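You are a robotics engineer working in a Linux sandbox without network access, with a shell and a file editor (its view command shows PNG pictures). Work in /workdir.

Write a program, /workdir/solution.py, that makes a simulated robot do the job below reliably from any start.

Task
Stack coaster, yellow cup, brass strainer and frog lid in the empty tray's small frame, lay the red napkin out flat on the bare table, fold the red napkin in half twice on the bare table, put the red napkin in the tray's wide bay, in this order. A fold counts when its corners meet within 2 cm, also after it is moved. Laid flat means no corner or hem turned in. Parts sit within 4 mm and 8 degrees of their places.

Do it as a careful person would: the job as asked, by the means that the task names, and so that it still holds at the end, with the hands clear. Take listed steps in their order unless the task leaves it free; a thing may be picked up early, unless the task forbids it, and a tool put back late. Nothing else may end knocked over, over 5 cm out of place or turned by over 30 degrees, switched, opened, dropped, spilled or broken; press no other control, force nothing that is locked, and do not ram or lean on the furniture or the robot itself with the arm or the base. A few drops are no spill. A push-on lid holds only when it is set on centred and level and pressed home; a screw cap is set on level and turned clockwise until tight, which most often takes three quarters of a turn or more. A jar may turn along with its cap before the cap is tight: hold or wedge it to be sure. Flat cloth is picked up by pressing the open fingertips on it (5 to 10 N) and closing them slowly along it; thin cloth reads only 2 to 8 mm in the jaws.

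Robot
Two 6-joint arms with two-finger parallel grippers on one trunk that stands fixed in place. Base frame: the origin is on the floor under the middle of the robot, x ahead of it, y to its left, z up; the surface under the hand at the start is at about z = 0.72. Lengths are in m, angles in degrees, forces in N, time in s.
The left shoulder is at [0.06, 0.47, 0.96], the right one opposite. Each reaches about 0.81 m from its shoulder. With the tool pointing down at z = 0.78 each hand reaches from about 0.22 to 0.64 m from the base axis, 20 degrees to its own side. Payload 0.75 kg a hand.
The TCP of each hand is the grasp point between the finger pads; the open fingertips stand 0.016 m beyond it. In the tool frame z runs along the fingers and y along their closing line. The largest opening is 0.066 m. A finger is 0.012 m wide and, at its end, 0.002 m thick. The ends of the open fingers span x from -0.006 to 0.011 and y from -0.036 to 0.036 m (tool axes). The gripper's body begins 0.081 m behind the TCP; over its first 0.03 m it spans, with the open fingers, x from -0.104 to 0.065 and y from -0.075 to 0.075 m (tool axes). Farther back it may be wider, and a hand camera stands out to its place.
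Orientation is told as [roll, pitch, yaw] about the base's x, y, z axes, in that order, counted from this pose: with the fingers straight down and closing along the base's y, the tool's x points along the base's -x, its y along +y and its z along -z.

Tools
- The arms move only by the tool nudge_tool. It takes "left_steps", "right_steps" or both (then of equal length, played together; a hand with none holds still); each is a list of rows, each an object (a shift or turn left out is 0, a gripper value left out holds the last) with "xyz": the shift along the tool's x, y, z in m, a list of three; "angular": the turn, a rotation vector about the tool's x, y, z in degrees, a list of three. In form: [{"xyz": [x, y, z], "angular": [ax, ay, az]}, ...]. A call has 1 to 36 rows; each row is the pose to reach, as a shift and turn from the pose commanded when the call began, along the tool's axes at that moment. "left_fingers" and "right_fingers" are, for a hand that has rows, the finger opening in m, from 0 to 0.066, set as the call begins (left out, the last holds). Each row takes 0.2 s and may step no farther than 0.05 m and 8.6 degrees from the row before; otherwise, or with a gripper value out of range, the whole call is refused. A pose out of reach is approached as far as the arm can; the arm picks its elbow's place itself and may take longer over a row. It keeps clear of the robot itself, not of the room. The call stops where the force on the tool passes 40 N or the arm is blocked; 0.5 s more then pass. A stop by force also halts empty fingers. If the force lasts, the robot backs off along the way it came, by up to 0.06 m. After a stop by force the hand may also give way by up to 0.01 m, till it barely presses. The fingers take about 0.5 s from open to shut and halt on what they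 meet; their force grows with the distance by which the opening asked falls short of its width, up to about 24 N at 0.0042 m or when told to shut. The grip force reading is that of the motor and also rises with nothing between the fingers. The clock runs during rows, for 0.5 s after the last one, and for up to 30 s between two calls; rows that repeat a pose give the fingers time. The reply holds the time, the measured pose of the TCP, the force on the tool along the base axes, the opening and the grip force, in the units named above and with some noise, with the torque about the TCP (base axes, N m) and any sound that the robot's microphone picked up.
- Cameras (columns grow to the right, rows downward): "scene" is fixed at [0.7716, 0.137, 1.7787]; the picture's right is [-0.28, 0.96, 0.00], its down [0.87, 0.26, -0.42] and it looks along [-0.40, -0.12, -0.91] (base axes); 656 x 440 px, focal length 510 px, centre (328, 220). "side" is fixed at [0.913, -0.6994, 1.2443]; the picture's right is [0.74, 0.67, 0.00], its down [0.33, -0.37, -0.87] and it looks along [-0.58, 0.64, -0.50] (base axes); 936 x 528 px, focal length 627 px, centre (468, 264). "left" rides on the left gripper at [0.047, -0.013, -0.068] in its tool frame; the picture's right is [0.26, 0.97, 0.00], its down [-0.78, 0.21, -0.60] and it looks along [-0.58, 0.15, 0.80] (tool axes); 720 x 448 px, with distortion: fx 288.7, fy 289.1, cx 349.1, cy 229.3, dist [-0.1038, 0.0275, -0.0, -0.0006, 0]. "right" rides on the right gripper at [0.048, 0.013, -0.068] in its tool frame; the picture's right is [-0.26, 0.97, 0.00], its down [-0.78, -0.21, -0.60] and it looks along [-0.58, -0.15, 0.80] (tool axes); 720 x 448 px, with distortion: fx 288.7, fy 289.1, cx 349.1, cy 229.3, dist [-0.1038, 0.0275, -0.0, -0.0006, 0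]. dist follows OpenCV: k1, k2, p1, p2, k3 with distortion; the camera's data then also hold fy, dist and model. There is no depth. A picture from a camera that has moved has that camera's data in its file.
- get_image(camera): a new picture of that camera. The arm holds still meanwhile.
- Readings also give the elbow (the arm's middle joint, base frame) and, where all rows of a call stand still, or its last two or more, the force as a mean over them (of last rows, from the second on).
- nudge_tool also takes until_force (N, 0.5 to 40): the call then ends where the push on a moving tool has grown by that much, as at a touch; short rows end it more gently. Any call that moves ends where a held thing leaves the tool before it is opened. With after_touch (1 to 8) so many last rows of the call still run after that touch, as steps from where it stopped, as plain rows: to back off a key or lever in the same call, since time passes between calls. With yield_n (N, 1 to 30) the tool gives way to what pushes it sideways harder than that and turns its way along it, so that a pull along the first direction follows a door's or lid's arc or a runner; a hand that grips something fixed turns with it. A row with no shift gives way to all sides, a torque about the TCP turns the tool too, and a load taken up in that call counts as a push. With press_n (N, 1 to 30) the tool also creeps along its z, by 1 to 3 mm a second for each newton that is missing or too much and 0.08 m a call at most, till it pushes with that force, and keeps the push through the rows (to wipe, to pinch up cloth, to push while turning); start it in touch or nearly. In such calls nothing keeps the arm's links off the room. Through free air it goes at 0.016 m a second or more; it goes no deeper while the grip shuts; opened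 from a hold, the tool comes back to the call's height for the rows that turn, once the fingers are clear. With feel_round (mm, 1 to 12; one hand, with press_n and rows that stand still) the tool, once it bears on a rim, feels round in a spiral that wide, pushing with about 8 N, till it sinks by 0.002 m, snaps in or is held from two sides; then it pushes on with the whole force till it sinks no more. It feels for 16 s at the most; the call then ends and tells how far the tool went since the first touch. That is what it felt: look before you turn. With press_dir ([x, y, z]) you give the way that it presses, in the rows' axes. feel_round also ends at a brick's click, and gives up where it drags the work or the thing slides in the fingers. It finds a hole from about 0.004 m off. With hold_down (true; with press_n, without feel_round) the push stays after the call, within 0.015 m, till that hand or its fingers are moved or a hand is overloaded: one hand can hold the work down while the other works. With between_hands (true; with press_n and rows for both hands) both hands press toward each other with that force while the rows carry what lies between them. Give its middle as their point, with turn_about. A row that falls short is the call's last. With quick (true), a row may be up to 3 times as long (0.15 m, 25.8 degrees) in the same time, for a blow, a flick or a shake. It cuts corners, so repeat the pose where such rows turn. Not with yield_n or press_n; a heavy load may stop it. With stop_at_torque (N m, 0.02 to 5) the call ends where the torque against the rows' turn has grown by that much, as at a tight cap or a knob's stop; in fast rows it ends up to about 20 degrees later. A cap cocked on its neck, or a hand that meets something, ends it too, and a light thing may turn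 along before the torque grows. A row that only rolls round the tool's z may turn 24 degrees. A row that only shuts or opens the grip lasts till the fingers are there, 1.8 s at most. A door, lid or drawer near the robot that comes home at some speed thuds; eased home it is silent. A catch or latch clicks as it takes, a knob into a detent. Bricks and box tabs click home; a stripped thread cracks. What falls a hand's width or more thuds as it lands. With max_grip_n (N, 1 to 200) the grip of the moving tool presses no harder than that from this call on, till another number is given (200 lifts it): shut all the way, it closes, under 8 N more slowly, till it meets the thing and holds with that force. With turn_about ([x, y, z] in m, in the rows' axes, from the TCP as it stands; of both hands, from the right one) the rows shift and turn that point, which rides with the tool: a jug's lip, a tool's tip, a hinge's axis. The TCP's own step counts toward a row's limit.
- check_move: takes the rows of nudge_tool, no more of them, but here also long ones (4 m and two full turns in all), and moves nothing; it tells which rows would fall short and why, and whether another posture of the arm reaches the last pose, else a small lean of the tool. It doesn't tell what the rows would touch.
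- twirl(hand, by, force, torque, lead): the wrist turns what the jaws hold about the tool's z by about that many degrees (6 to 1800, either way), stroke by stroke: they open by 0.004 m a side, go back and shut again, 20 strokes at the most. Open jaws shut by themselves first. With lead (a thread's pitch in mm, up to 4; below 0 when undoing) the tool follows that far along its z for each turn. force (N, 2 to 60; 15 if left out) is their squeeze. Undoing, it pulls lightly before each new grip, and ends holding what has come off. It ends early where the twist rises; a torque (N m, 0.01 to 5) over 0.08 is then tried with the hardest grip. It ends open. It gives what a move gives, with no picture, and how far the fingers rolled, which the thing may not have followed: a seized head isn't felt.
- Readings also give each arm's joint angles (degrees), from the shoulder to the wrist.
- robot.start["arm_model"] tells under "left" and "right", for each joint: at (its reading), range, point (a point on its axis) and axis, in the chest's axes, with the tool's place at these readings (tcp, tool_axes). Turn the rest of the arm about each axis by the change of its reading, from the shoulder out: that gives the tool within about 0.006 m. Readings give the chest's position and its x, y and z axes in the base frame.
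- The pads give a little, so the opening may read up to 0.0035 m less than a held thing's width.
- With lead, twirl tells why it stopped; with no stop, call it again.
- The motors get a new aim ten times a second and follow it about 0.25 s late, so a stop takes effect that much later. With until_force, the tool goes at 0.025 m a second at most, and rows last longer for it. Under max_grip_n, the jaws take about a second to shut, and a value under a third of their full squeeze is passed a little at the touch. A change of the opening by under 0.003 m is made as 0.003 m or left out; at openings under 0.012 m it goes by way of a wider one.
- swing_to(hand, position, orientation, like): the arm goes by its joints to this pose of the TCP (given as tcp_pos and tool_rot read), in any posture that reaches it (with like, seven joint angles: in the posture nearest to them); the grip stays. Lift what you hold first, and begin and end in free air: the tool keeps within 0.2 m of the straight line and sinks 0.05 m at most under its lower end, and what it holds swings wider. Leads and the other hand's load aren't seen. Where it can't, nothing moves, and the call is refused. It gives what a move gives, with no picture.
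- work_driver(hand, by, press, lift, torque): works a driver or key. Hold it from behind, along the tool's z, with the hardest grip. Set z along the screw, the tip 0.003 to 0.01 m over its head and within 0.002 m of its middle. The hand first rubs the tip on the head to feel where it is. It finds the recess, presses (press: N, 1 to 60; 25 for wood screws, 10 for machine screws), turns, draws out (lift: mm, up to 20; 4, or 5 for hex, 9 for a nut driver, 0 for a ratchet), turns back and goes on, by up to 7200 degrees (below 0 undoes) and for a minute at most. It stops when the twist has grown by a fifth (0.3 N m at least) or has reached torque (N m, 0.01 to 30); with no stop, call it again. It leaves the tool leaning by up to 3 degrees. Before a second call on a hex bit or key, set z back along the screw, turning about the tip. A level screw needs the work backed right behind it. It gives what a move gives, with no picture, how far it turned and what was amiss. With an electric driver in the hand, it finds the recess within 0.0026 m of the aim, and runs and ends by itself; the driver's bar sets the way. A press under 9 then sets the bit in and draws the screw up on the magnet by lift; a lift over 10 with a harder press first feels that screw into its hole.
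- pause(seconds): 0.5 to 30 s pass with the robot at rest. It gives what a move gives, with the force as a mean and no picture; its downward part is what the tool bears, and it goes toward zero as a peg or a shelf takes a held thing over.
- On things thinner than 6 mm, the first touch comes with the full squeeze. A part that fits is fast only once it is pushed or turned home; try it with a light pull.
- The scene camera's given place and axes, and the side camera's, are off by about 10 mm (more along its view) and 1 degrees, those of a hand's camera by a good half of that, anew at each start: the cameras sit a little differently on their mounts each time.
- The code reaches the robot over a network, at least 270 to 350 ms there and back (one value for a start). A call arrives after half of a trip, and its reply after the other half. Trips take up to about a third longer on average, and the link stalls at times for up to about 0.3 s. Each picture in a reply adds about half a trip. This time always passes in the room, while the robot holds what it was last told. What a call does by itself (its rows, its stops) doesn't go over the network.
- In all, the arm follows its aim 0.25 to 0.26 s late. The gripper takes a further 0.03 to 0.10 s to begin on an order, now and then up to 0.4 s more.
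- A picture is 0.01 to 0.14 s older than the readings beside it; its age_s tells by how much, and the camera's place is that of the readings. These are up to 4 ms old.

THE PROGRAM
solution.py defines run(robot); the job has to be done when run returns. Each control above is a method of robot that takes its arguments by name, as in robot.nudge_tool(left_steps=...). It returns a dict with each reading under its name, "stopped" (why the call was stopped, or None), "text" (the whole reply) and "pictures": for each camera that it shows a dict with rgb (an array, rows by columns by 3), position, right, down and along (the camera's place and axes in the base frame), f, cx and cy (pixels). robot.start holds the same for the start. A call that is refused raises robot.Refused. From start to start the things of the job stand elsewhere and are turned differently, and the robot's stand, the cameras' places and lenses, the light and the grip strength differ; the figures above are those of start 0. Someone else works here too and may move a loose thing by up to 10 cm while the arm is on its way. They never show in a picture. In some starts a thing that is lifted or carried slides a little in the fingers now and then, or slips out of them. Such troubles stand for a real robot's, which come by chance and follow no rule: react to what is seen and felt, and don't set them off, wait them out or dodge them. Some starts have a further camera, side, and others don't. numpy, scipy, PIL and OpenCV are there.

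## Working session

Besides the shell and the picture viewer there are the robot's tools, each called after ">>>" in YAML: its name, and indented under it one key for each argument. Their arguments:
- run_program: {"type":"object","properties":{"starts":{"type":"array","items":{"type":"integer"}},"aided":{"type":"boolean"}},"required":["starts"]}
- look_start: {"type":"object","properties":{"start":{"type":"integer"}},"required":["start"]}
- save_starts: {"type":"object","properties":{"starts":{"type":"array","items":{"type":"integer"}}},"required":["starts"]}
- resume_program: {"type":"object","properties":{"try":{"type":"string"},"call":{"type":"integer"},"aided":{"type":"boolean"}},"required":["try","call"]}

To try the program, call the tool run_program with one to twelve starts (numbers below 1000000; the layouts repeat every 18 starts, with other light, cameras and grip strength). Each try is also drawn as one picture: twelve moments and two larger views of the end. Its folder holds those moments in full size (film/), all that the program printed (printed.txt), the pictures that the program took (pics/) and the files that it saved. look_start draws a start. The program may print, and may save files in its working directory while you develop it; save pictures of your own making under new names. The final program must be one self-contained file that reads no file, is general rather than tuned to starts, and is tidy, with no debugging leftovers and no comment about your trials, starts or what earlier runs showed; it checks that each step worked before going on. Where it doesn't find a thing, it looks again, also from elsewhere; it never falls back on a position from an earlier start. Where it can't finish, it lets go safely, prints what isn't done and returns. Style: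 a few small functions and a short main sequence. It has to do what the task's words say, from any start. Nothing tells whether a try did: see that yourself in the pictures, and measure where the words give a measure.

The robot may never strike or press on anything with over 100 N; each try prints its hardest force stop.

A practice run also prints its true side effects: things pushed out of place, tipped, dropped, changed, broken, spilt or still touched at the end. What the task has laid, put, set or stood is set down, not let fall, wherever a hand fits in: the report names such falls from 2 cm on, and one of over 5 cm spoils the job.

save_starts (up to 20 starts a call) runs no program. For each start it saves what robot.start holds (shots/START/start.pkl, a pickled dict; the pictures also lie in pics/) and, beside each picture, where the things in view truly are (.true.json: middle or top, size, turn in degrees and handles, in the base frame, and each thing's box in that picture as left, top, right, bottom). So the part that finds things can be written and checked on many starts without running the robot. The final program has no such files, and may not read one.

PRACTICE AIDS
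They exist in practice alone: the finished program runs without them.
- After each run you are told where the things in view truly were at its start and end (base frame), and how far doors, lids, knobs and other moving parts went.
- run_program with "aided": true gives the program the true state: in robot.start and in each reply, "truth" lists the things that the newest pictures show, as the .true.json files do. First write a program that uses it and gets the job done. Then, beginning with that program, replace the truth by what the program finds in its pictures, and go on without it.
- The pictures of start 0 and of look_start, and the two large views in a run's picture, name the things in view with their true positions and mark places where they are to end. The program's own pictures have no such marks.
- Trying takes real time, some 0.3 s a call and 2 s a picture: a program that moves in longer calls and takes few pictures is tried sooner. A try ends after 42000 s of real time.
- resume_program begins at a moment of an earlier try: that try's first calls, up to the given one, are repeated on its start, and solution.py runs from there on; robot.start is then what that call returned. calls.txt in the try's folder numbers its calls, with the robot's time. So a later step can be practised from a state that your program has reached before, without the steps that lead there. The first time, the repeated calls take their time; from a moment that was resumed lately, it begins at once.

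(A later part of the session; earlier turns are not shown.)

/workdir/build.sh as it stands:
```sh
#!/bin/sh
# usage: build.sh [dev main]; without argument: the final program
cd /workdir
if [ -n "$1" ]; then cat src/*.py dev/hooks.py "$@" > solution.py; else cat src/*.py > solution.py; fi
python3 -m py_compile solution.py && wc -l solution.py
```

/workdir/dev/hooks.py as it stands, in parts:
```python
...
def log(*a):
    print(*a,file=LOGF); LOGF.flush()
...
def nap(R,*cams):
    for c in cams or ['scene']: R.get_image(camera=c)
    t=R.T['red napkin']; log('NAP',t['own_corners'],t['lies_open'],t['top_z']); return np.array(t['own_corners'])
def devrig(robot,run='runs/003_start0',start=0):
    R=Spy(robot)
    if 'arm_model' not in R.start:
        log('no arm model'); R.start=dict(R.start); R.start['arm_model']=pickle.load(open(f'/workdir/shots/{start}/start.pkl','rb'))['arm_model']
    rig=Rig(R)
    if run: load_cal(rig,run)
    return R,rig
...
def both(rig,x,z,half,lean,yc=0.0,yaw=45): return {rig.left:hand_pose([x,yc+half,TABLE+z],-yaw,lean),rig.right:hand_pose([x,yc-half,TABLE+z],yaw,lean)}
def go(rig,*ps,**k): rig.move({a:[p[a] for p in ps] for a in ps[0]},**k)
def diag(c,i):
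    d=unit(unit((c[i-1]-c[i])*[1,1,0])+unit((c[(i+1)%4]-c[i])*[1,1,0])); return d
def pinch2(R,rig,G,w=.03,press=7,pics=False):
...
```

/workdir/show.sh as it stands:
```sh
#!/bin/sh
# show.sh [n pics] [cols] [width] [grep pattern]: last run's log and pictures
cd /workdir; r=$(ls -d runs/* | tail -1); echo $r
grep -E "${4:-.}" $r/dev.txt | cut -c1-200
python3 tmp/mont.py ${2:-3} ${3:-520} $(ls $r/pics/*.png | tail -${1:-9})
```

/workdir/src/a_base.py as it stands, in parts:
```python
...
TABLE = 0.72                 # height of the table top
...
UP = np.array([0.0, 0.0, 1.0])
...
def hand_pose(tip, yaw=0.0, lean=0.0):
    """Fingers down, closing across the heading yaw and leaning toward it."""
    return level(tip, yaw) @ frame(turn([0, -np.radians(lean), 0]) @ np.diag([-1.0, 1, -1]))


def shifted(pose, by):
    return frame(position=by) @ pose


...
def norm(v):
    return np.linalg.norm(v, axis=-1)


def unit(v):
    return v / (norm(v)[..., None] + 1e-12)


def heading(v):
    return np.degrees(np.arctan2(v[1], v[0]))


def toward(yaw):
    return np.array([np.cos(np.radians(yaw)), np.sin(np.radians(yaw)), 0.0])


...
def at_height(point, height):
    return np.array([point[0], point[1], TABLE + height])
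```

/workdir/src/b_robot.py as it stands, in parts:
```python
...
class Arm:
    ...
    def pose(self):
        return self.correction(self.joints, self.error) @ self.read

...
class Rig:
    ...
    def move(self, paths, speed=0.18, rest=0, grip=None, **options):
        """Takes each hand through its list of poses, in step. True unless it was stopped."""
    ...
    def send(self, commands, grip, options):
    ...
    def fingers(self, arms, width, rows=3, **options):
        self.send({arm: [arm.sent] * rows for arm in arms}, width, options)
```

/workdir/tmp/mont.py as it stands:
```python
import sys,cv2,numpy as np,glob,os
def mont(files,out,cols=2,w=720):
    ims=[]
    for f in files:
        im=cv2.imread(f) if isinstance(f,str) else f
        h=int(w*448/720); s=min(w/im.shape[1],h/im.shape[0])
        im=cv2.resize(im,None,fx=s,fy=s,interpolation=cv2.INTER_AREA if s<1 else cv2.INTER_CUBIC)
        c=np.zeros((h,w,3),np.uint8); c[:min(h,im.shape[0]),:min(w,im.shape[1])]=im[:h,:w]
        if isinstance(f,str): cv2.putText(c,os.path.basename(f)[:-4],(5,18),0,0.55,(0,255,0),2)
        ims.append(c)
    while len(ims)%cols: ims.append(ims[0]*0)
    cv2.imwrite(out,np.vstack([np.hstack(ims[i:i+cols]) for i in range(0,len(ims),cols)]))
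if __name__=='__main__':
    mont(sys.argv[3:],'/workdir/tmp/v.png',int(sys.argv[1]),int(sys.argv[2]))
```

View /workdir/tmp/v.png

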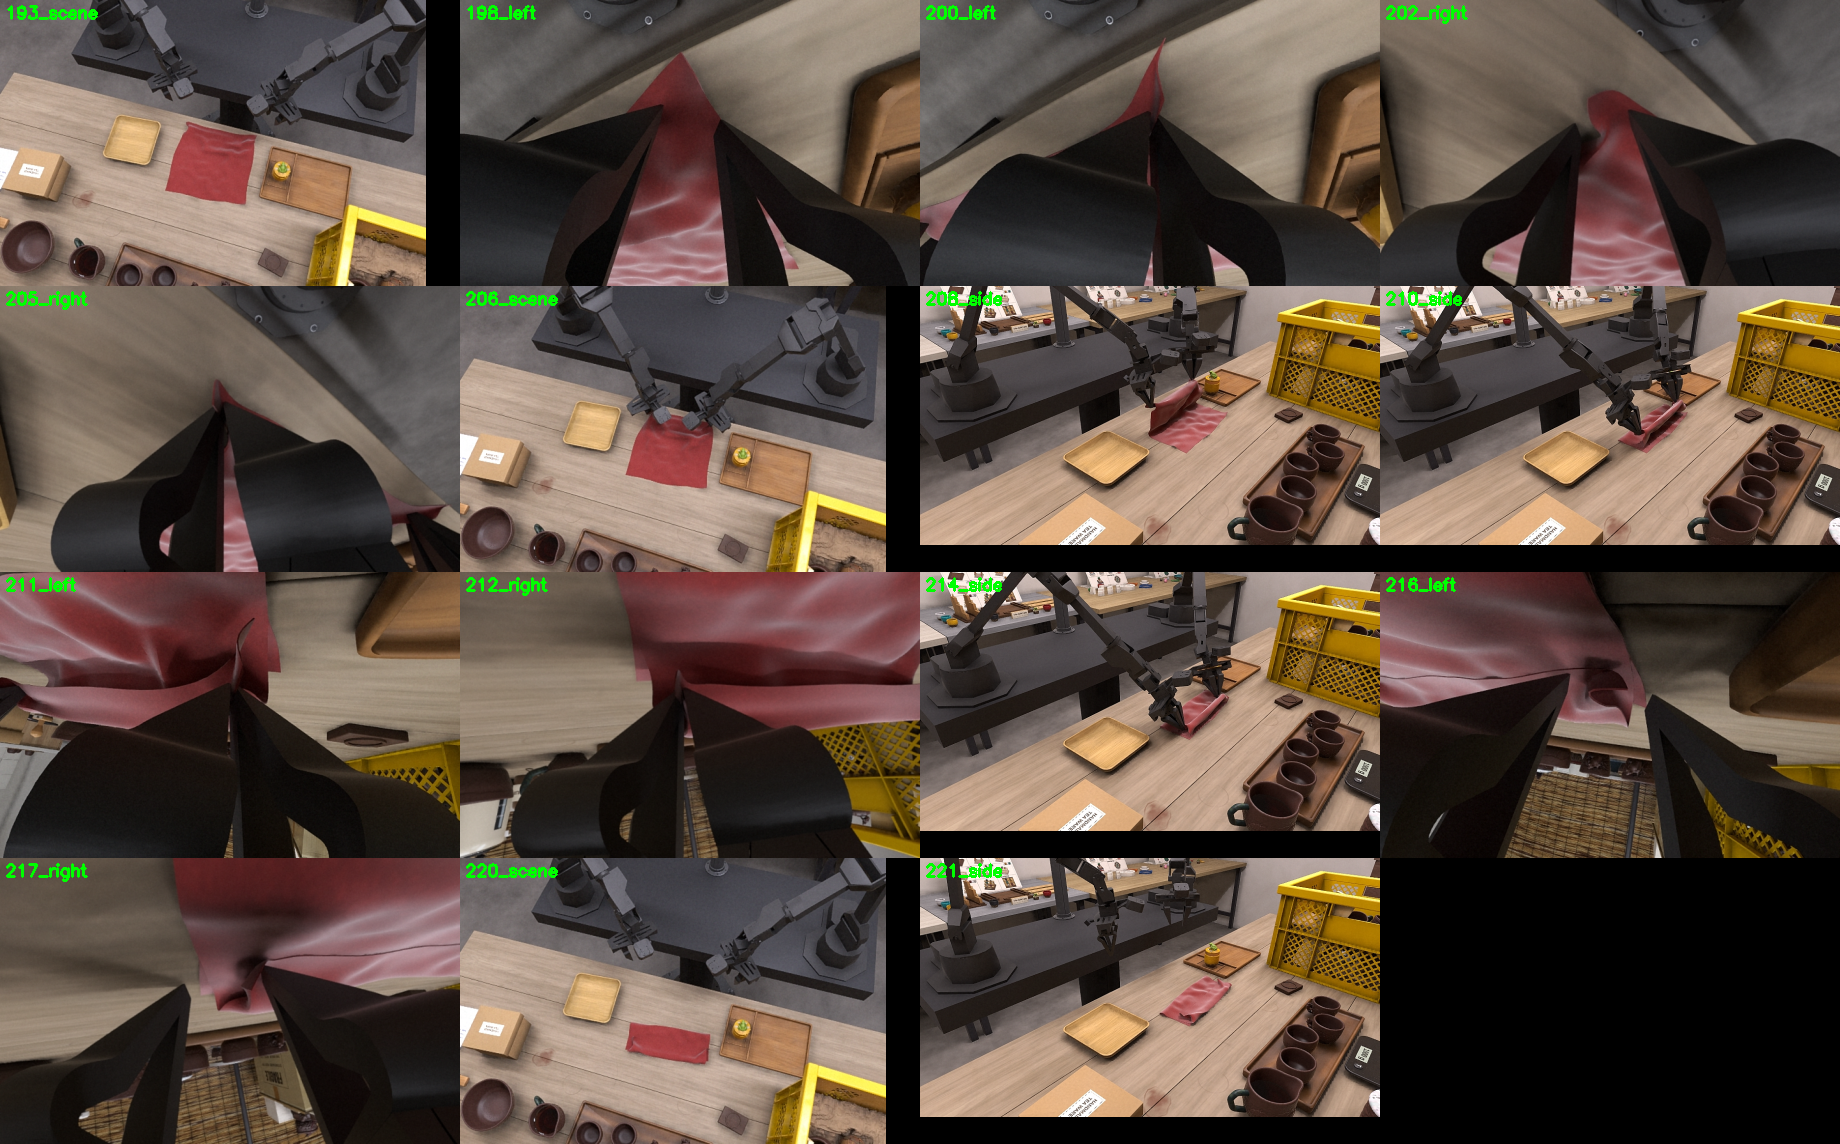

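```bash
cd /workdir
cat > dev/x2.py <<'E'
def run(robot):
    R,rig=devrig(robot); L,A=rig.arms
    c=nap(R); ml,mr=(c[0]+c[3])/2,(c[1]+c[2])/2
    G={L:hand_pose(at_height(ml+[0.002,-.006,0],0),-90,-10),A:hand_pose(at_height(mr+[-0.003,.008,0],.005),90,0)}
    if not pinch2(R,rig,G,.034,8,True): return
    c=nap(R)
    P=lambda x,z: {a:hand_pose([x,G[a][1,3],TABLE+z+(.005 if a is A else 0)],-90 if a is L else 90,-10 if a is L else 0) for a in G}
    go(rig,P(.40,.08),P(.42,.17),speed=.08); nap(R,'side')
    go(rig,P(.46,.16),P(.44,.125),P(.38,.07),speed=.08); nap(R,'side','left','right')
    go(rig,P(.32,.02),P(.30,.004),speed=.05); nap(R,'side')
    rig.fingers([L,A],.03); nap(R,'left','right')
    go(rig,P(.30,.05),both(rig,.27,.16,.15,10)); c=nap(R,'scene','side')
E
./build.sh dev/x2.py
```

```text
298 solution.py
```

>>> resume_program:
  try: "runs/012_start0"
  call: 154
  aided: true

```text
start 0: the program ran to its end; ended at 283 s after 27 calls; force stops 0; side effects: cup lotus was pushed out of place; dish frog was pushed out of place; cup carved was pushed out of place; picture: runs/015_start0/film.png
truly, at the start (base frame, m): wooden coaster middle [0.597, 0.286, 0.728], turned 164.0 degrees; yellow guest cup middle [0.587, 0.156, 0.745], turned 103.0 degrees; brass strainer middle [0.428, 0.124, 0.736], turned 94.0 degrees; frog lid middle [0.366, 0.035, 0.737], turned -45.0 degrees; red napkin middle [0.399, -0.296, 0.738], its own corners [[0.318, -0.228, 0.749], [0.323, -0.365, 0.748], [0.481, -0.365, 0.725], [0.466, -0.215, 0.73]], 31% lying open; bare table top [0.493, 0.04, 0.72], turned -90.0 degrees; tray's wide bay top [0.385, 0.364, 0.726], turned -90.0 degrees; guest tray middle [0.385, 0.32, 0.728], turned -90.0 degrees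; bamboo dish middle [0.401, -0.297, 0.731], turned -86.0 degrees; spare wooden slat middle [0.692, 0.385, 0.886], turned -90.0 degrees; white-rimmed tasting cup middle [0.795, 0.153, 0.754], turned -160.0 degrees
truly, at the end (base frame, m): wooden coaster middle [0.665, 0.268, 0.728], turned 167.0 degrees; yellow guest cup middle [0.387, 0.229, 0.751], turned 134.0 degrees; brass strainer middle [0.387, 0.229, 0.77], turned 136.0 degrees; frog lid middle [0.387, 0.228, 0.797], turned 10.0 degrees; red napkin middle [0.363, 0.012, 0.723], its own corners [[0.436, 0.145, 0.727], [0.423, -0.128, 0.721], [0.431, -0.121, 0.724], [0.406, 0.151, 0.732]], 50% lying open; bare table top [0.493, 0.04, 0.72], turned -90.0 degrees; tray's wide bay top [0.385, 0.364, 0.726], turned -90.0 degrees; bamboo dish middle [0.402, -0.296, 0.731], turned -86.0 degrees; guest tray middle [0.385, 0.32, 0.728], turned -90.0 degrees
```

```bash
cd /workdir; ./show.sh 15 4 460 'NAP|down|shut|pressed'
```

```text
runs/015_start0
NAP [[0.258, 0.123, 0.721], [0.283, -0.137, 0.732], [0.543, -0.127, 0.721], [0.514, 0.145, 0.728]] 0.94 0.735
down left [ 1.7333 -2.9694  8.0801]
shut [ 1.027  -5.3101 -0.34  ] 0.0019
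down right [0.2695 0.0095 6.9611]
shut [1.1074 2.907  1.2979] 0.0022
NAP [[0.259, 0.132, 0.721], [0.295, -0.14, 0.735], [0.533, -0.119, 0.721], [0.479, 0.151, 0.728]] 0.86 0.741
NAP [[0.425, 0.135, 0.732], [0.4, -0.133, 0.751], [0.418, -0.122, 0.742], [0.433, 0.143, 0.77]] 0.11 0.879
NAP [[0.459, 0.134, 0.726], [0.438, -0.134, 0.721], [0.464, -0.123, 0.721], [0.426, 0.137, 0.733]] 0.36 0.785
NAP [[0.433, 0.142, 0.727], [0.418, -0.134, 0.721], [0.426, -0.127, 0.724], [0.402, 0.148, 0.732]] 0.49 0.737
NAP [[0.438, 0.14, 0.726], [0.423, -0.129, 0.721], [0.431, -0.122, 0.724], [0.407, 0.147, 0.732]] 0.48 0.738
NAP [[0.436, 0.145, 0.727], [0.423, -0.128, 0.721], [0.431, -0.121, 0.724], [0.406, 0.151, 0.732]] 0.5 0.739
```

View /workdir/tmp/v.png

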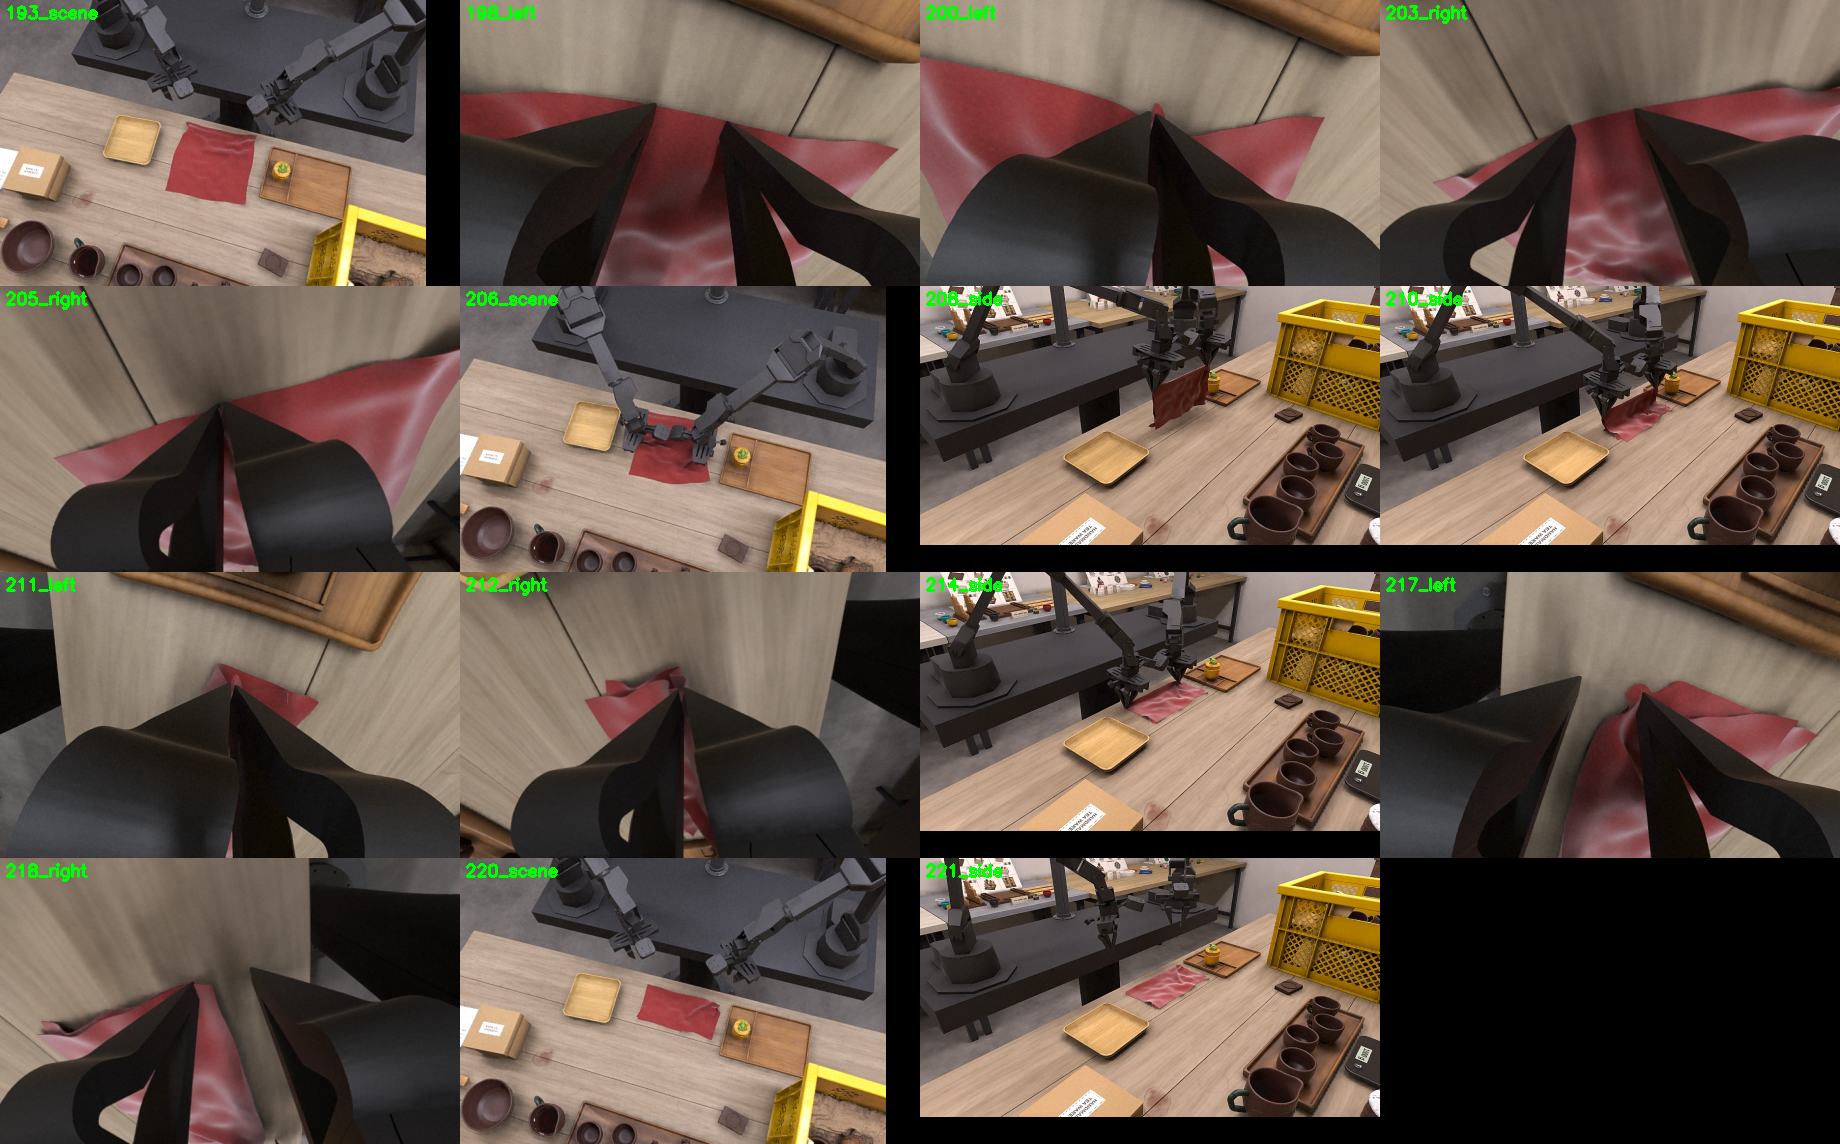

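```bash
cd /workdir && tail -4 runs/015_start0/calls.txt
cat > dev/x2.py <<'E'
def run(robot):
    R,rig=devrig(robot); L,A=rig.arms
    c=nap(R); m=np.array([.362,(c[:,1].mean()),0])
    go(rig,{L:hand_pose([.25,.33,.92],0,0)})
    G={A:hand_pose(at_height(m,.005),0,0)}
    if not pinch2(R,rig,G,.05,9,True): return
    c=nap(R)
    P=lambda y,z,x=m[0]: {A:hand_pose([x,y,TABLE+z+.005],0,0)}
    go(rig,P(m[1],.06),speed=.08); nap(R,'side','left')
    go(rig,P(m[1],.17),speed=.08); nap(R,'side','left')
    go(rig,P(.07,.16),P(.05,.125),P(-.01,.07),speed=.08); nap(R,'side','right')
    go(rig,P(-.07,.02),P(-.09,.004),speed=.05); nap(R,'side')
    rig.fingers([A],.03); nap(R,'right')
    go(rig,P(-.09,.05),both(rig,.27,.16,.15,10)); c=nap(R,'scene','side','left')
E
./build.sh dev/x2.py
```

```text
178 278.5 s get_image
179 281.5 s nudge_tool
180 281.9 s get_image
181 282.4 s get_image
300 solution.py
```

>>> resume_program:
  try: "runs/015_start0"
  call: 179
  aided: true

```text
start 0: the program ran to its end; ended at 314 s after 27 calls; force stops 0; side effects: cup lotus was pushed out of place; dish frog was pushed out of place; cup carved was pushed out of place; picture: runs/016_start0/film.png
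truly, at the start (base frame, m): wooden coaster middle [0.597, 0.286, 0.728], turned 164.0 degrees; yellow guest cup middle [0.587, 0.156, 0.745], turned 103.0 degrees; brass strainer middle [0.428, 0.124, 0.736], turned 94.0 degrees; frog lid middle [0.366, 0.035, 0.737], turned -45.0 degrees; red napkin middle [0.399, -0.296, 0.738], its own corners [[0.318, -0.228, 0.749], [0.323, -0.365, 0.748], [0.481, -0.365, 0.725], [0.466, -0.215, 0.73]], 31% lying open; bare table top [0.493, 0.04, 0.72], turned -90.0 degrees; tray's wide bay top [0.385, 0.364, 0.726], turned -90.0 degrees; guest tray middle [0.385, 0.32, 0.728], turned -90.0 degrees; bamboo dish middle [0.401, -0.297, 0.731], turned -86.0 degrees; spare wooden slat middle [0.692, 0.385, 0.886], turned -90.0 degrees; white-rimmed tasting cup middle [0.795, 0.153, 0.754], turned -160.0 degrees
truly, at the end (base frame, m): wooden coaster middle [0.665, 0.268, 0.728], turned 167.0 degrees; yellow guest cup middle [0.387, 0.229, 0.751], turned 134.0 degrees; brass strainer middle [0.387, 0.229, 0.77], turned 136.0 degrees; frog lid middle [0.387, 0.228, 0.797], turned 10.0 degrees; red napkin middle [0.345, -0.002, 0.737], its own corners [[0.382, 0.12, 0.724], [0.313, -0.042, 0.721], [0.426, -0.043, 0.722], [0.406, 0.048, 0.735]], 28% lying open; bare table top [0.493, 0.04, 0.72], turned -90.0 degrees; tray's wide bay top [0.385, 0.364, 0.726], turned -90.0 degrees; guest tray middle [0.385, 0.32, 0.728], turned -90.0 degrees; bamboo dish middle [0.402, -0.296, 0.731], turned -86.0 degrees; spare wooden slat middle [0.688, 0.399, 0.885], turned -92.0 degrees
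```

```bash
cd /workdir; ./show.sh 16 4 460 'NAP|down|shut|pressed'
```

```text
runs/016_start0
NAP [[0.436, 0.145, 0.727], [0.423, -0.128, 0.721], [0.431, -0.121, 0.724], [0.406, 0.151, 0.732]] 0.5 0.739
down right [1.8449 0.6168 9.1471]
shut [4.1107 2.1026 2.2711] 0.0084
NAP [[0.434, 0.144, 0.727], [0.42, -0.109, 0.721], [0.429, -0.099, 0.724], [0.405, 0.143, 0.732]] 0.41 0.754
NAP [[0.434, 0.144, 0.726], [0.425, -0.112, 0.721], [0.438, -0.087, 0.722], [0.414, 0.125, 0.731]] 0.43 0.766
NAP [[0.39, 0.124, 0.725], [0.343, -0.086, 0.721], [0.442, -0.011, 0.765], [0.401, 0.053, 0.734]] 0.24 0.869
NAP [[0.387, 0.113, 0.723], [0.313, -0.042, 0.721], [0.442, 0.018, 0.778], [0.384, 0.08, 0.741]] 0.2 0.881
NAP [[0.383, 0.118, 0.724], [0.313, -0.042, 0.721], [0.425, -0.043, 0.722], [0.399, 0.056, 0.73]] 0.25 0.806
NAP [[0.382, 0.12, 0.724], [0.313, -0.042, 0.721], [0.426, -0.043, 0.722], [0.406, 0.048, 0.735]] 0.28 0.786
NAP [[0.382, 0.12, 0.724], [0.313, -0.042, 0.721], [0.426, -0.043, 0.722], [0.406, 0.048, 0.735]] 0.28 0.786
```

View /workdir/tmp/v.png

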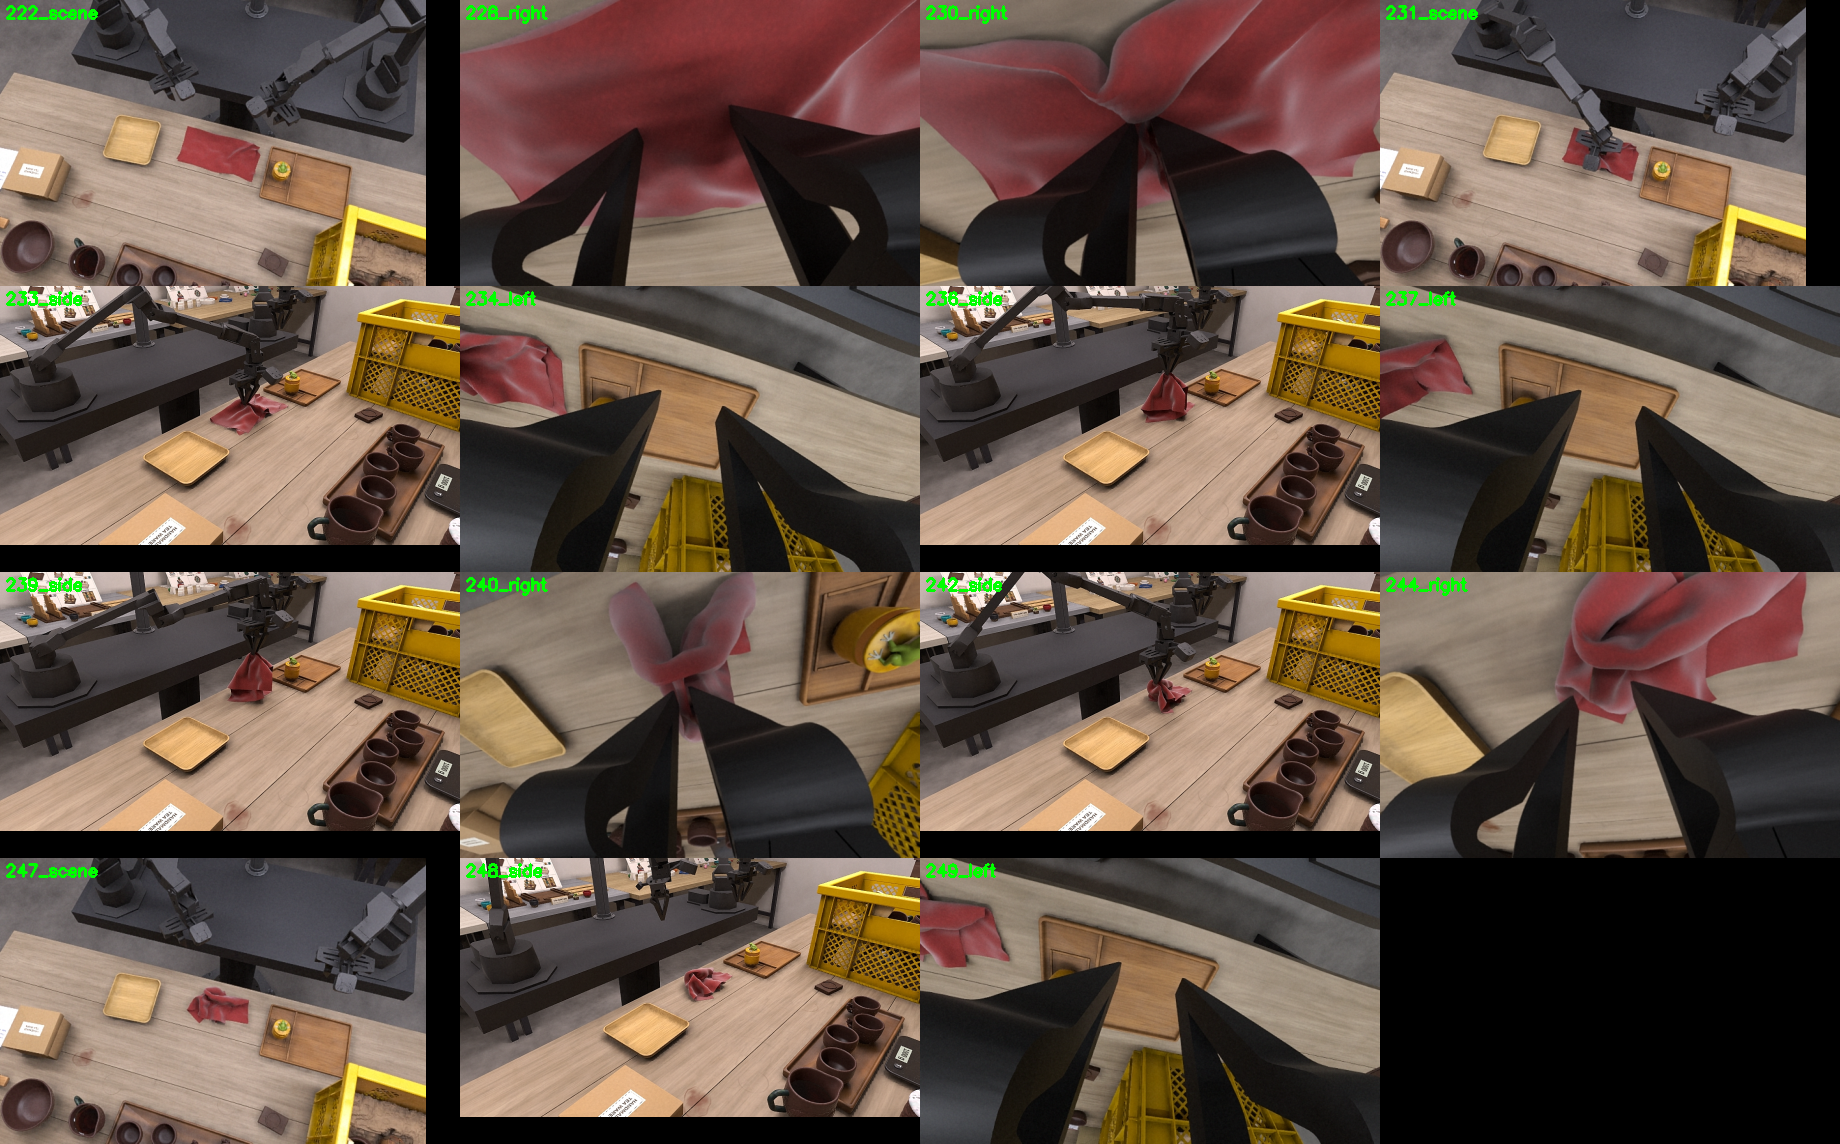

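```bash
cd /workdir
cat >> dev/hooks.py <<'E'
def down(a): return (-a.pose[2,:3]).tolist()
def land(rig,a,g,n,w=None,**k):
    rig.move({a:[shifted(g,UP*.07),shifted(g,UP*.02)]},grip=w); rig.move({a:[shifted(g,UP*-.002)]},speed=.05)
    rig.send({a:[a.sent]*4},None,dict(press_n=n,press_dir=down(a),**k))
def sides(c): return (norm((c-np.roll(c,-1,0))[:,:2])*1000).round(), (norm((c-np.roll(c,2,0))[:2,:2])*1000).round()
E
cat > dev/x2.py <<'E'
def run(robot):
    R,rig=devrig(robot); L,A=rig.arms
    c=nap(R); log(sides(c))
    for H,i,W,j in [(L,0,A,2),(A,1,L,3)]:
        d=unit((c[j]-c[i])*[1,1,0])
        yaw=lambda a: -45 if a is L else 45
        land(rig,H,hand_pose(at_height(c[i]+d*.05,0),yaw(H),0),10,0,hold_down=True)
        land(rig,W,hand_pose(at_height(c[j]-d*.07,0),yaw(W),15),3,0)
        rig.move({W:[shifted(W.aim,d*.065)]},speed=.04,press_n=3,press_dir=down(W)); log(sides(nap(R,'side')))
        rig.send({W:[W.sent]*3},None,dict(press_n=10,press_dir=down(W),hold_down=True))
        rig.move({H:[shifted(H.aim,-d*.05)]},speed=.04,press_n=3,press_dir=down(H)); log(sides(nap(R,'side')))
        go(rig,{a:shifted(a.pose,UP*.06) for a in (L,A)},both(rig,.33,.14,.15,10)); c=nap(R,'scene','side'); log(sides(c))
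E
./build.sh dev/x2.py
```

```text
303 solution.py
```

>>> resume_program:
  try: "runs/012_start0"
  call: 154
  aided: true

```text
start 0: the program ran to its end; ended at 286 s after 29 calls; force stops 0; side effects: cup lotus was pushed out of place; dish frog was pushed out of place; cup carved was pushed out of place; picture: runs/017_start0/film.png
truly, at the start (base frame, m): wooden coaster middle [0.597, 0.286, 0.728], turned 164.0 degrees; yellow guest cup middle [0.587, 0.156, 0.745], turned 103.0 degrees; brass strainer middle [0.428, 0.124, 0.736], turned 94.0 degrees; frog lid middle [0.366, 0.035, 0.737], turned -45.0 degrees; red napkin middle [0.399, -0.296, 0.738], its own corners [[0.318, -0.228, 0.749], [0.323, -0.365, 0.748], [0.481, -0.365, 0.725], [0.466, -0.215, 0.73]], 31% lying open; bare table top [0.493, 0.04, 0.72], turned -90.0 degrees; tray's wide bay top [0.385, 0.364, 0.726], turned -90.0 degrees; guest tray middle [0.385, 0.32, 0.728], turned -90.0 degrees; bamboo dish middle [0.401, -0.297, 0.731], turned -86.0 degrees; spare wooden slat middle [0.692, 0.385, 0.886], turned -90.0 degrees; white-rimmed tasting cup middle [0.795, 0.153, 0.754], turned -160.0 degrees
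truly, at the end (base frame, m): wooden coaster middle [0.665, 0.268, 0.728], turned 167.0 degrees; yellow guest cup middle [0.387, 0.229, 0.751], turned 134.0 degrees; brass strainer middle [0.387, 0.229, 0.77], turned 136.0 degrees; frog lid middle [0.387, 0.228, 0.797], turned 10.0 degrees; red napkin middle [0.452, -0.028, 0.722], its own corners [[0.305, 0.088, 0.721], [0.324, -0.174, 0.729], [0.584, -0.15, 0.721], [0.57, 0.123, 0.728]], 92% lying open; bare table top [0.493, 0.04, 0.72], turned -90.0 degrees; tray's wide bay top [0.385, 0.364, 0.726], turned -90.0 degrees; bamboo dish middle [0.402, -0.296, 0.731], turned -86.0 degrees; guest tray middle [0.385, 0.32, 0.728], turned -90.0 degrees; spare wooden slat middle [0.688, 0.399, 0.885], turned -92.0 degrees
truly, parts that move: tea scale tare button slides from 0 (shut) to 2 (open) mm: -0 at the start, -0 to -0 on the way, -0 at the end
```

```bash
cd /workdir; ./show.sh 8 3 620 'NAP|press|array'
```

```text
runs/017_start0
NAP [[0.258, 0.123, 0.721], [0.283, -0.137, 0.732], [0.543, -0.127, 0.721], [0.514, 0.145, 0.728]] 0.94 0.735
(array([261., 260., 274., 257.]), array([379., 365.]))
#4 t=247.6 rt=18 4 {'press_n': 10, 'press_dir': [0.0047249064283295785, -0.00030255679277445014, 0.9999887917965035], 'hold_down': True} l:[0.2993, 0.0881, 0.7402][-2.1, -1.0, -42.5] F[-4.2, 6.6, 15.4
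#7 t=253.4 rt=38 4 {'press_n': 3, 'press_dir': [0.26614431051424153, -0.010349253853115765, 0.9638776369050083]} r:[0.4847, -0.0823, 0.7411][3.2, -17.0, 40.2] F[-3.6, -3.0, 6.8] w0.0  
#8 t=256.1 rt=45 9 {'press_n': 3, 'press_dir': [0.2678210644063967, -0.010366961630963893, 0.9634128936062497]} r:[0.5253, -0.113, 0.7413][3.2, -17.1, 40.8] F[-5.5, -1.5, 5.5] w0.0  
NAP [[0.259, 0.106, 0.737], [0.314, -0.147, 0.734], [0.582, -0.143, 0.724], [0.529, 0.114, 0.728]] 0.89 0.737
(array([259., 268., 262., 270.]), array([408., 338.]))
#10 t=258.1 rt=50 3 {'press_n': 10, 'press_dir': [0.2666346000068619, -0.013041995458651468, 0.9637094460643401], 'hold_down': True} r:[0.5305, -0.1152, 0.7413][3.0, -18.1, 40.5] F[-10.0, -4.0, 14.5] 
#11 t=260.4 rt=55 7 {'press_n': 3, 'press_dir': [0.023877796296478317, 0.003306351740782015, 0.9997094172219202]} l:[0.2738, 0.1153, 0.7404][-2.2, -2.7, -41.5] F[7.6, -9.7, 6.7] w0.0  
NAP [[0.244, 0.131, 0.726], [0.319, -0.124, 0.733], [0.58, -0.136, 0.737], [0.508, 0.105, 0.728]] 0.75 0.74
(array([266., 261., 252., 265.]), array([429., 297.]))
NAP [[0.308, 0.074, 0.724], [0.34, -0.163, 0.732], [0.588, -0.168, 0.721], [0.528, 0.096, 0.728]] 0.77 0.745
(array([239., 248., 271., 221.]), array([370., 320.]))
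#18 t=269.6 rt=73 4 {'press_n': 10, 'press_dir': [0.001290381139491485, -0.00011929624425156681, 0.9999991603421079], 'hold_down': True} r:[0.3736, -0.1259, 0.7372][1.8, -1.3, 39.8] F[0.5, 0.3, 9.0] w
#21 t=275.2 rt=87 4 {'press_n': 3, 'press_dir': [0.24780255464493317, -0.0038383405269702252, 0.9688029526448826]} l:[0.4769, 0.0449, 0.7417][-2.2, -14.4, -43.3] F[6.3, -6.4, 4.3] w0.0  
#22 t=277.8 rt=94 9 {'press_n': 3, 'press_dir': [0.24273105238697554, -0.0037914584490886887, 0.9700862132047543]} l:[0.5068, 0.0875, 0.7414][-2.3, -14.3, -44.1] F[6.3, -8.1, 6.8] w0.0  
NAP [[0.298, 0.083, 0.721], [0.347, -0.152, 0.738], [0.604, -0.152, 0.721], [0.569, 0.121, 0.728]] 0.9 0.738
(array([240., 257., 275., 274.]), array([386., 352.]))
#24 t=279.8 rt=101 3 {'press_n': 10, 'press_dir': [0.23665988543065825, -0.0005741949796809613, 0.9715923882616992], 'hold_down': True} l:[0.509, 0.0888, 0.7413][-2.3, -14.6, -44.0] F[-4.8, 0.6, 12.7]
#25 t=282.2 rt=108 7 {'press_n': 3, 'press_dir': [0.0012849152748219991, -0.00019458602244092668, 0.9999991555641513]} r:[0.3449, -0.1619, 0.7371][1.5, -1.6, 39.7] F[5.9, 8.7, 6.1] w0.0  
NAP [[0.3, 0.078, 0.721], [0.322, -0.187, 0.741], [0.586, -0.151, 0.721], [0.574, 0.111, 0.728]] 0.93 0.741
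(array([266., 266., 262., 276.]), array([366., 390.]))
NAP [[0.305, 0.088, 0.721], [0.324, -0.174, 0.729], [0.584, -0.15, 0.721], [0.57, 0.123, 0.728]] 0.92 0.729
(array([263., 261., 273., 267.]), array([367., 386.]))
```

View /workdir/tmp/v.png

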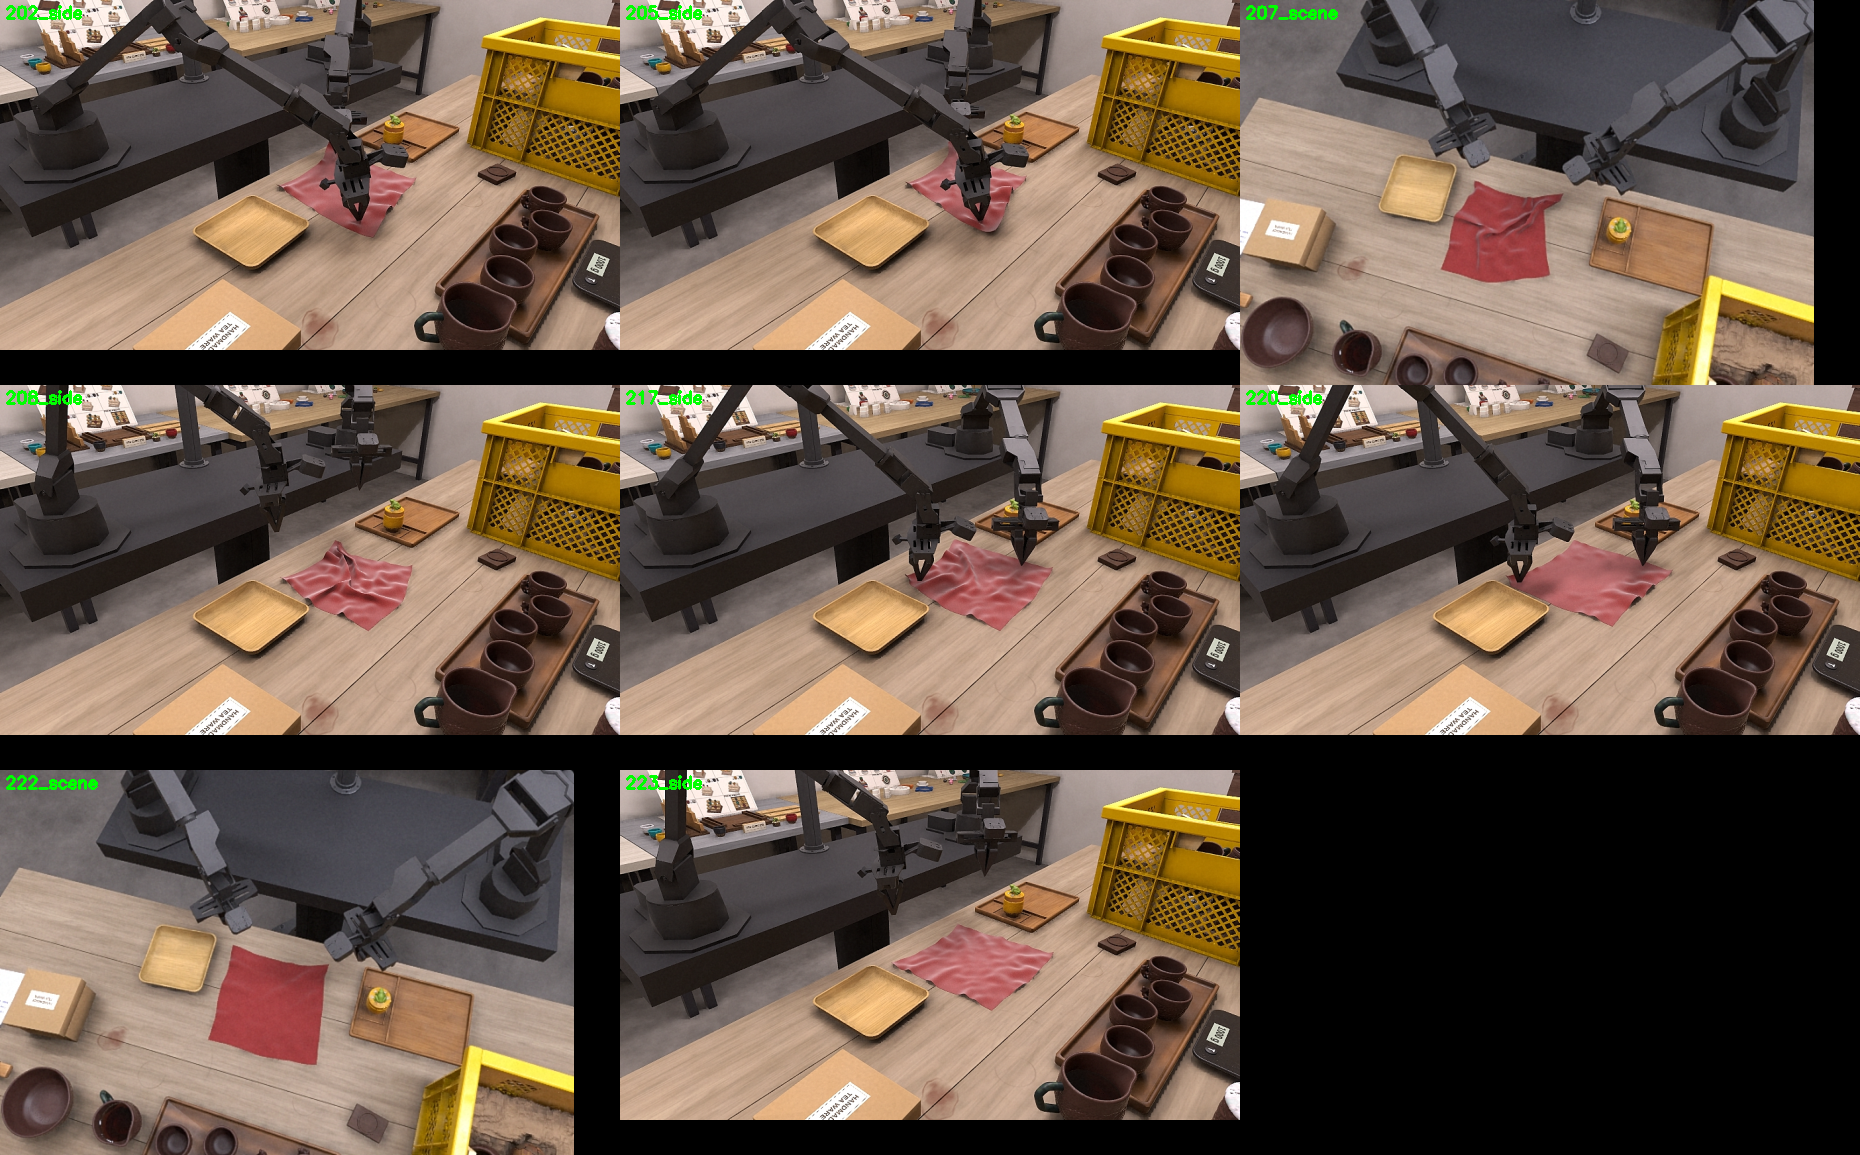

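```bash
cd /workdir
cat > dev/x2.py <<'E'
def run(robot):
    R,rig=devrig(robot); L,A=rig.arms
    c=nap(R); dl,dr=diag(c,0),diag(c,1)
    G={L:hand_pose(at_height(c[0]+dl*.024+[0,.003,0],0),heading(dl),0),A:hand_pose(at_height(c[1]+dr*.022+[.004,-.003,0],.005),heading(dr),0)}
    if not pinch2(R,rig,G,.028,8,True): return
    H=.123
    go(rig,both(rig,.29,.08,H,0),both(rig,.33,.20,H,0),both(rig,.28,.30,H,0),both(rig,.24,.30,H,0),speed=.1); nap(R,'side')
    go(rig,both(rig,.29,.25,H,0),both(rig,.35,.22,H,0),both(rig,.44,.14,H,0),speed=.08); c=nap(R,'side','left','right')
    E={L:c[3]+toward(-45)*.02,A:c[2]+toward(45)*.02}
    P=lambda dx,z:{a:hand_pose(at_height(E[a]+[dx,0,0],z+(.005 if a is A else 0)),-45 if a is L else 45,0) for a in G}
    go(rig,P(.11,.115),P(.035,.04),speed=.06); c=nap(R,'side','left','right')
    go(rig,P(0,.012),speed=.04); c=nap(R)
    E={L:E[L]+(c[3]-c[0])*[1,1,0],A:E[A]+(c[2]-c[1])*[1,1,0]}
    go(rig,P(0,.003),speed=.04); c=nap(R,'side'); log(c[0]-c[3],c[1]-c[2])
    rig.fingers([L,A],.03); nap(R,'left','right')
    go(rig,P(0,.05),both(rig,.27,.16,.15,10)); c=nap(R,'scene','side'); log('err',c[0]-c[3],c[1]-c[2])
E
./build.sh dev/x2.py
```

```text
307 solution.py
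```

>>> resume_program:
  try: "runs/012_start0"
  call: 154
  aided: true

```text
start 0: the program ran to its end; ended at 289 s after 32 calls; force stops 0; side effects: cup lotus was pushed out of place; dish frog was pushed out of place; cup carved was pushed out of place; picture: runs/018_start0/film.png
truly, at the start (base frame, m): wooden coaster middle [0.597, 0.286, 0.728], turned 164.0 degrees; yellow guest cup middle [0.587, 0.156, 0.745], turned 103.0 degrees; brass strainer middle [0.428, 0.124, 0.736], turned 94.0 degrees; frog lid middle [0.366, 0.035, 0.737], turned -45.0 degrees; red napkin middle [0.399, -0.296, 0.738], its own corners [[0.318, -0.228, 0.749], [0.323, -0.365, 0.748], [0.481, -0.365, 0.725], [0.466, -0.215, 0.73]], 31% lying open; bare table top [0.493, 0.04, 0.72], turned -90.0 degrees; tray's wide bay top [0.385, 0.364, 0.726], turned -90.0 degrees; guest tray middle [0.385, 0.32, 0.728], turned -90.0 degrees; bamboo dish middle [0.401, -0.297, 0.731], turned -86.0 degrees; spare wooden slat middle [0.692, 0.385, 0.886], turned -90.0 degrees; white-rimmed tasting cup middle [0.795, 0.153, 0.754], turned -160.0 degrees
truly, at the end (base frame, m): wooden coaster middle [0.665, 0.268, 0.728], turned 167.0 degrees; yellow guest cup middle [0.387, 0.229, 0.751], turned 134.0 degrees; brass strainer middle [0.387, 0.229, 0.77], turned 136.0 degrees; frog lid middle [0.387, 0.228, 0.797], turned 10.0 degrees; red napkin middle [0.379, -0.013, 0.724], its own corners [[0.331, 0.133, 0.725], [0.302, -0.127, 0.739], [0.299, -0.137, 0.721], [0.347, 0.134, 0.721]], 49% lying open; bare table top [0.493, 0.04, 0.72], turned -90.0 degrees; tray's wide bay top [0.385, 0.364, 0.726], turned -90.0 degrees; bamboo dish middle [0.402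, -0.296, 0.731], turned -86.0 degrees; guest tray middle [0.385, 0.32, 0.728], turned -90.0 degrees
```

```bash
cd /workdir; ./show.sh 16 4 460 'NAP|down|shut|err|^\['
```

```text
runs/018_start0
NAP [[0.258, 0.123, 0.721], [0.283, -0.137, 0.732], [0.543, -0.127, 0.721], [0.514, 0.145, 0.728]] 0.94 0.735
down left [ 1.4177 -2.7938  8.7329]
shut [-0.0414 -5.6628  0.1768] 0.0024
down right [0.5249 0.6581 7.1428]
shut [-1.9042  5.4937  0.2449] 0.0016
NAP [[0.213, 0.13, 1.022], [0.234, -0.123, 1.015], [0.255, -0.136, 0.782], [0.255, 0.135, 0.796]] 0.17 1.022
NAP [[0.404, 0.129, 0.868], [0.422, -0.124, 0.857], [0.325, -0.133, 0.721], [0.344, 0.14, 0.721]] 0.47 0.869
NAP [[0.359, 0.132, 0.761], [0.358, -0.122, 0.757], [0.324, -0.133, 0.721], [0.344, 0.14, 0.721]] 0.5 0.761
NAP [[0.326, 0.133, 0.735], [0.328, -0.121, 0.733], [0.318, -0.131, 0.721], [0.34, 0.141, 0.721]] 0.48 0.738
NAP [[0.332, 0.13, 0.735], [0.32, -0.125, 0.732], [0.31, -0.134, 0.72], [0.345, 0.139, 0.721]] 0.47 0.739
[-0.013 -0.009  0.014] [0.01  0.009 0.012]
NAP [[0.344, 0.143, 0.721], [0.314, -0.127, 0.731], [0.305, -0.132, 0.72], [0.355, 0.141, 0.72]] 0.48 0.737
NAP [[0.331, 0.133, 0.725], [0.302, -0.127, 0.739], [0.299, -0.137, 0.721], [0.347, 0.134, 0.721]] 0.49 0.739
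err [-0.016 -0.001  0.004] [0.003 0.01  0.018]
```

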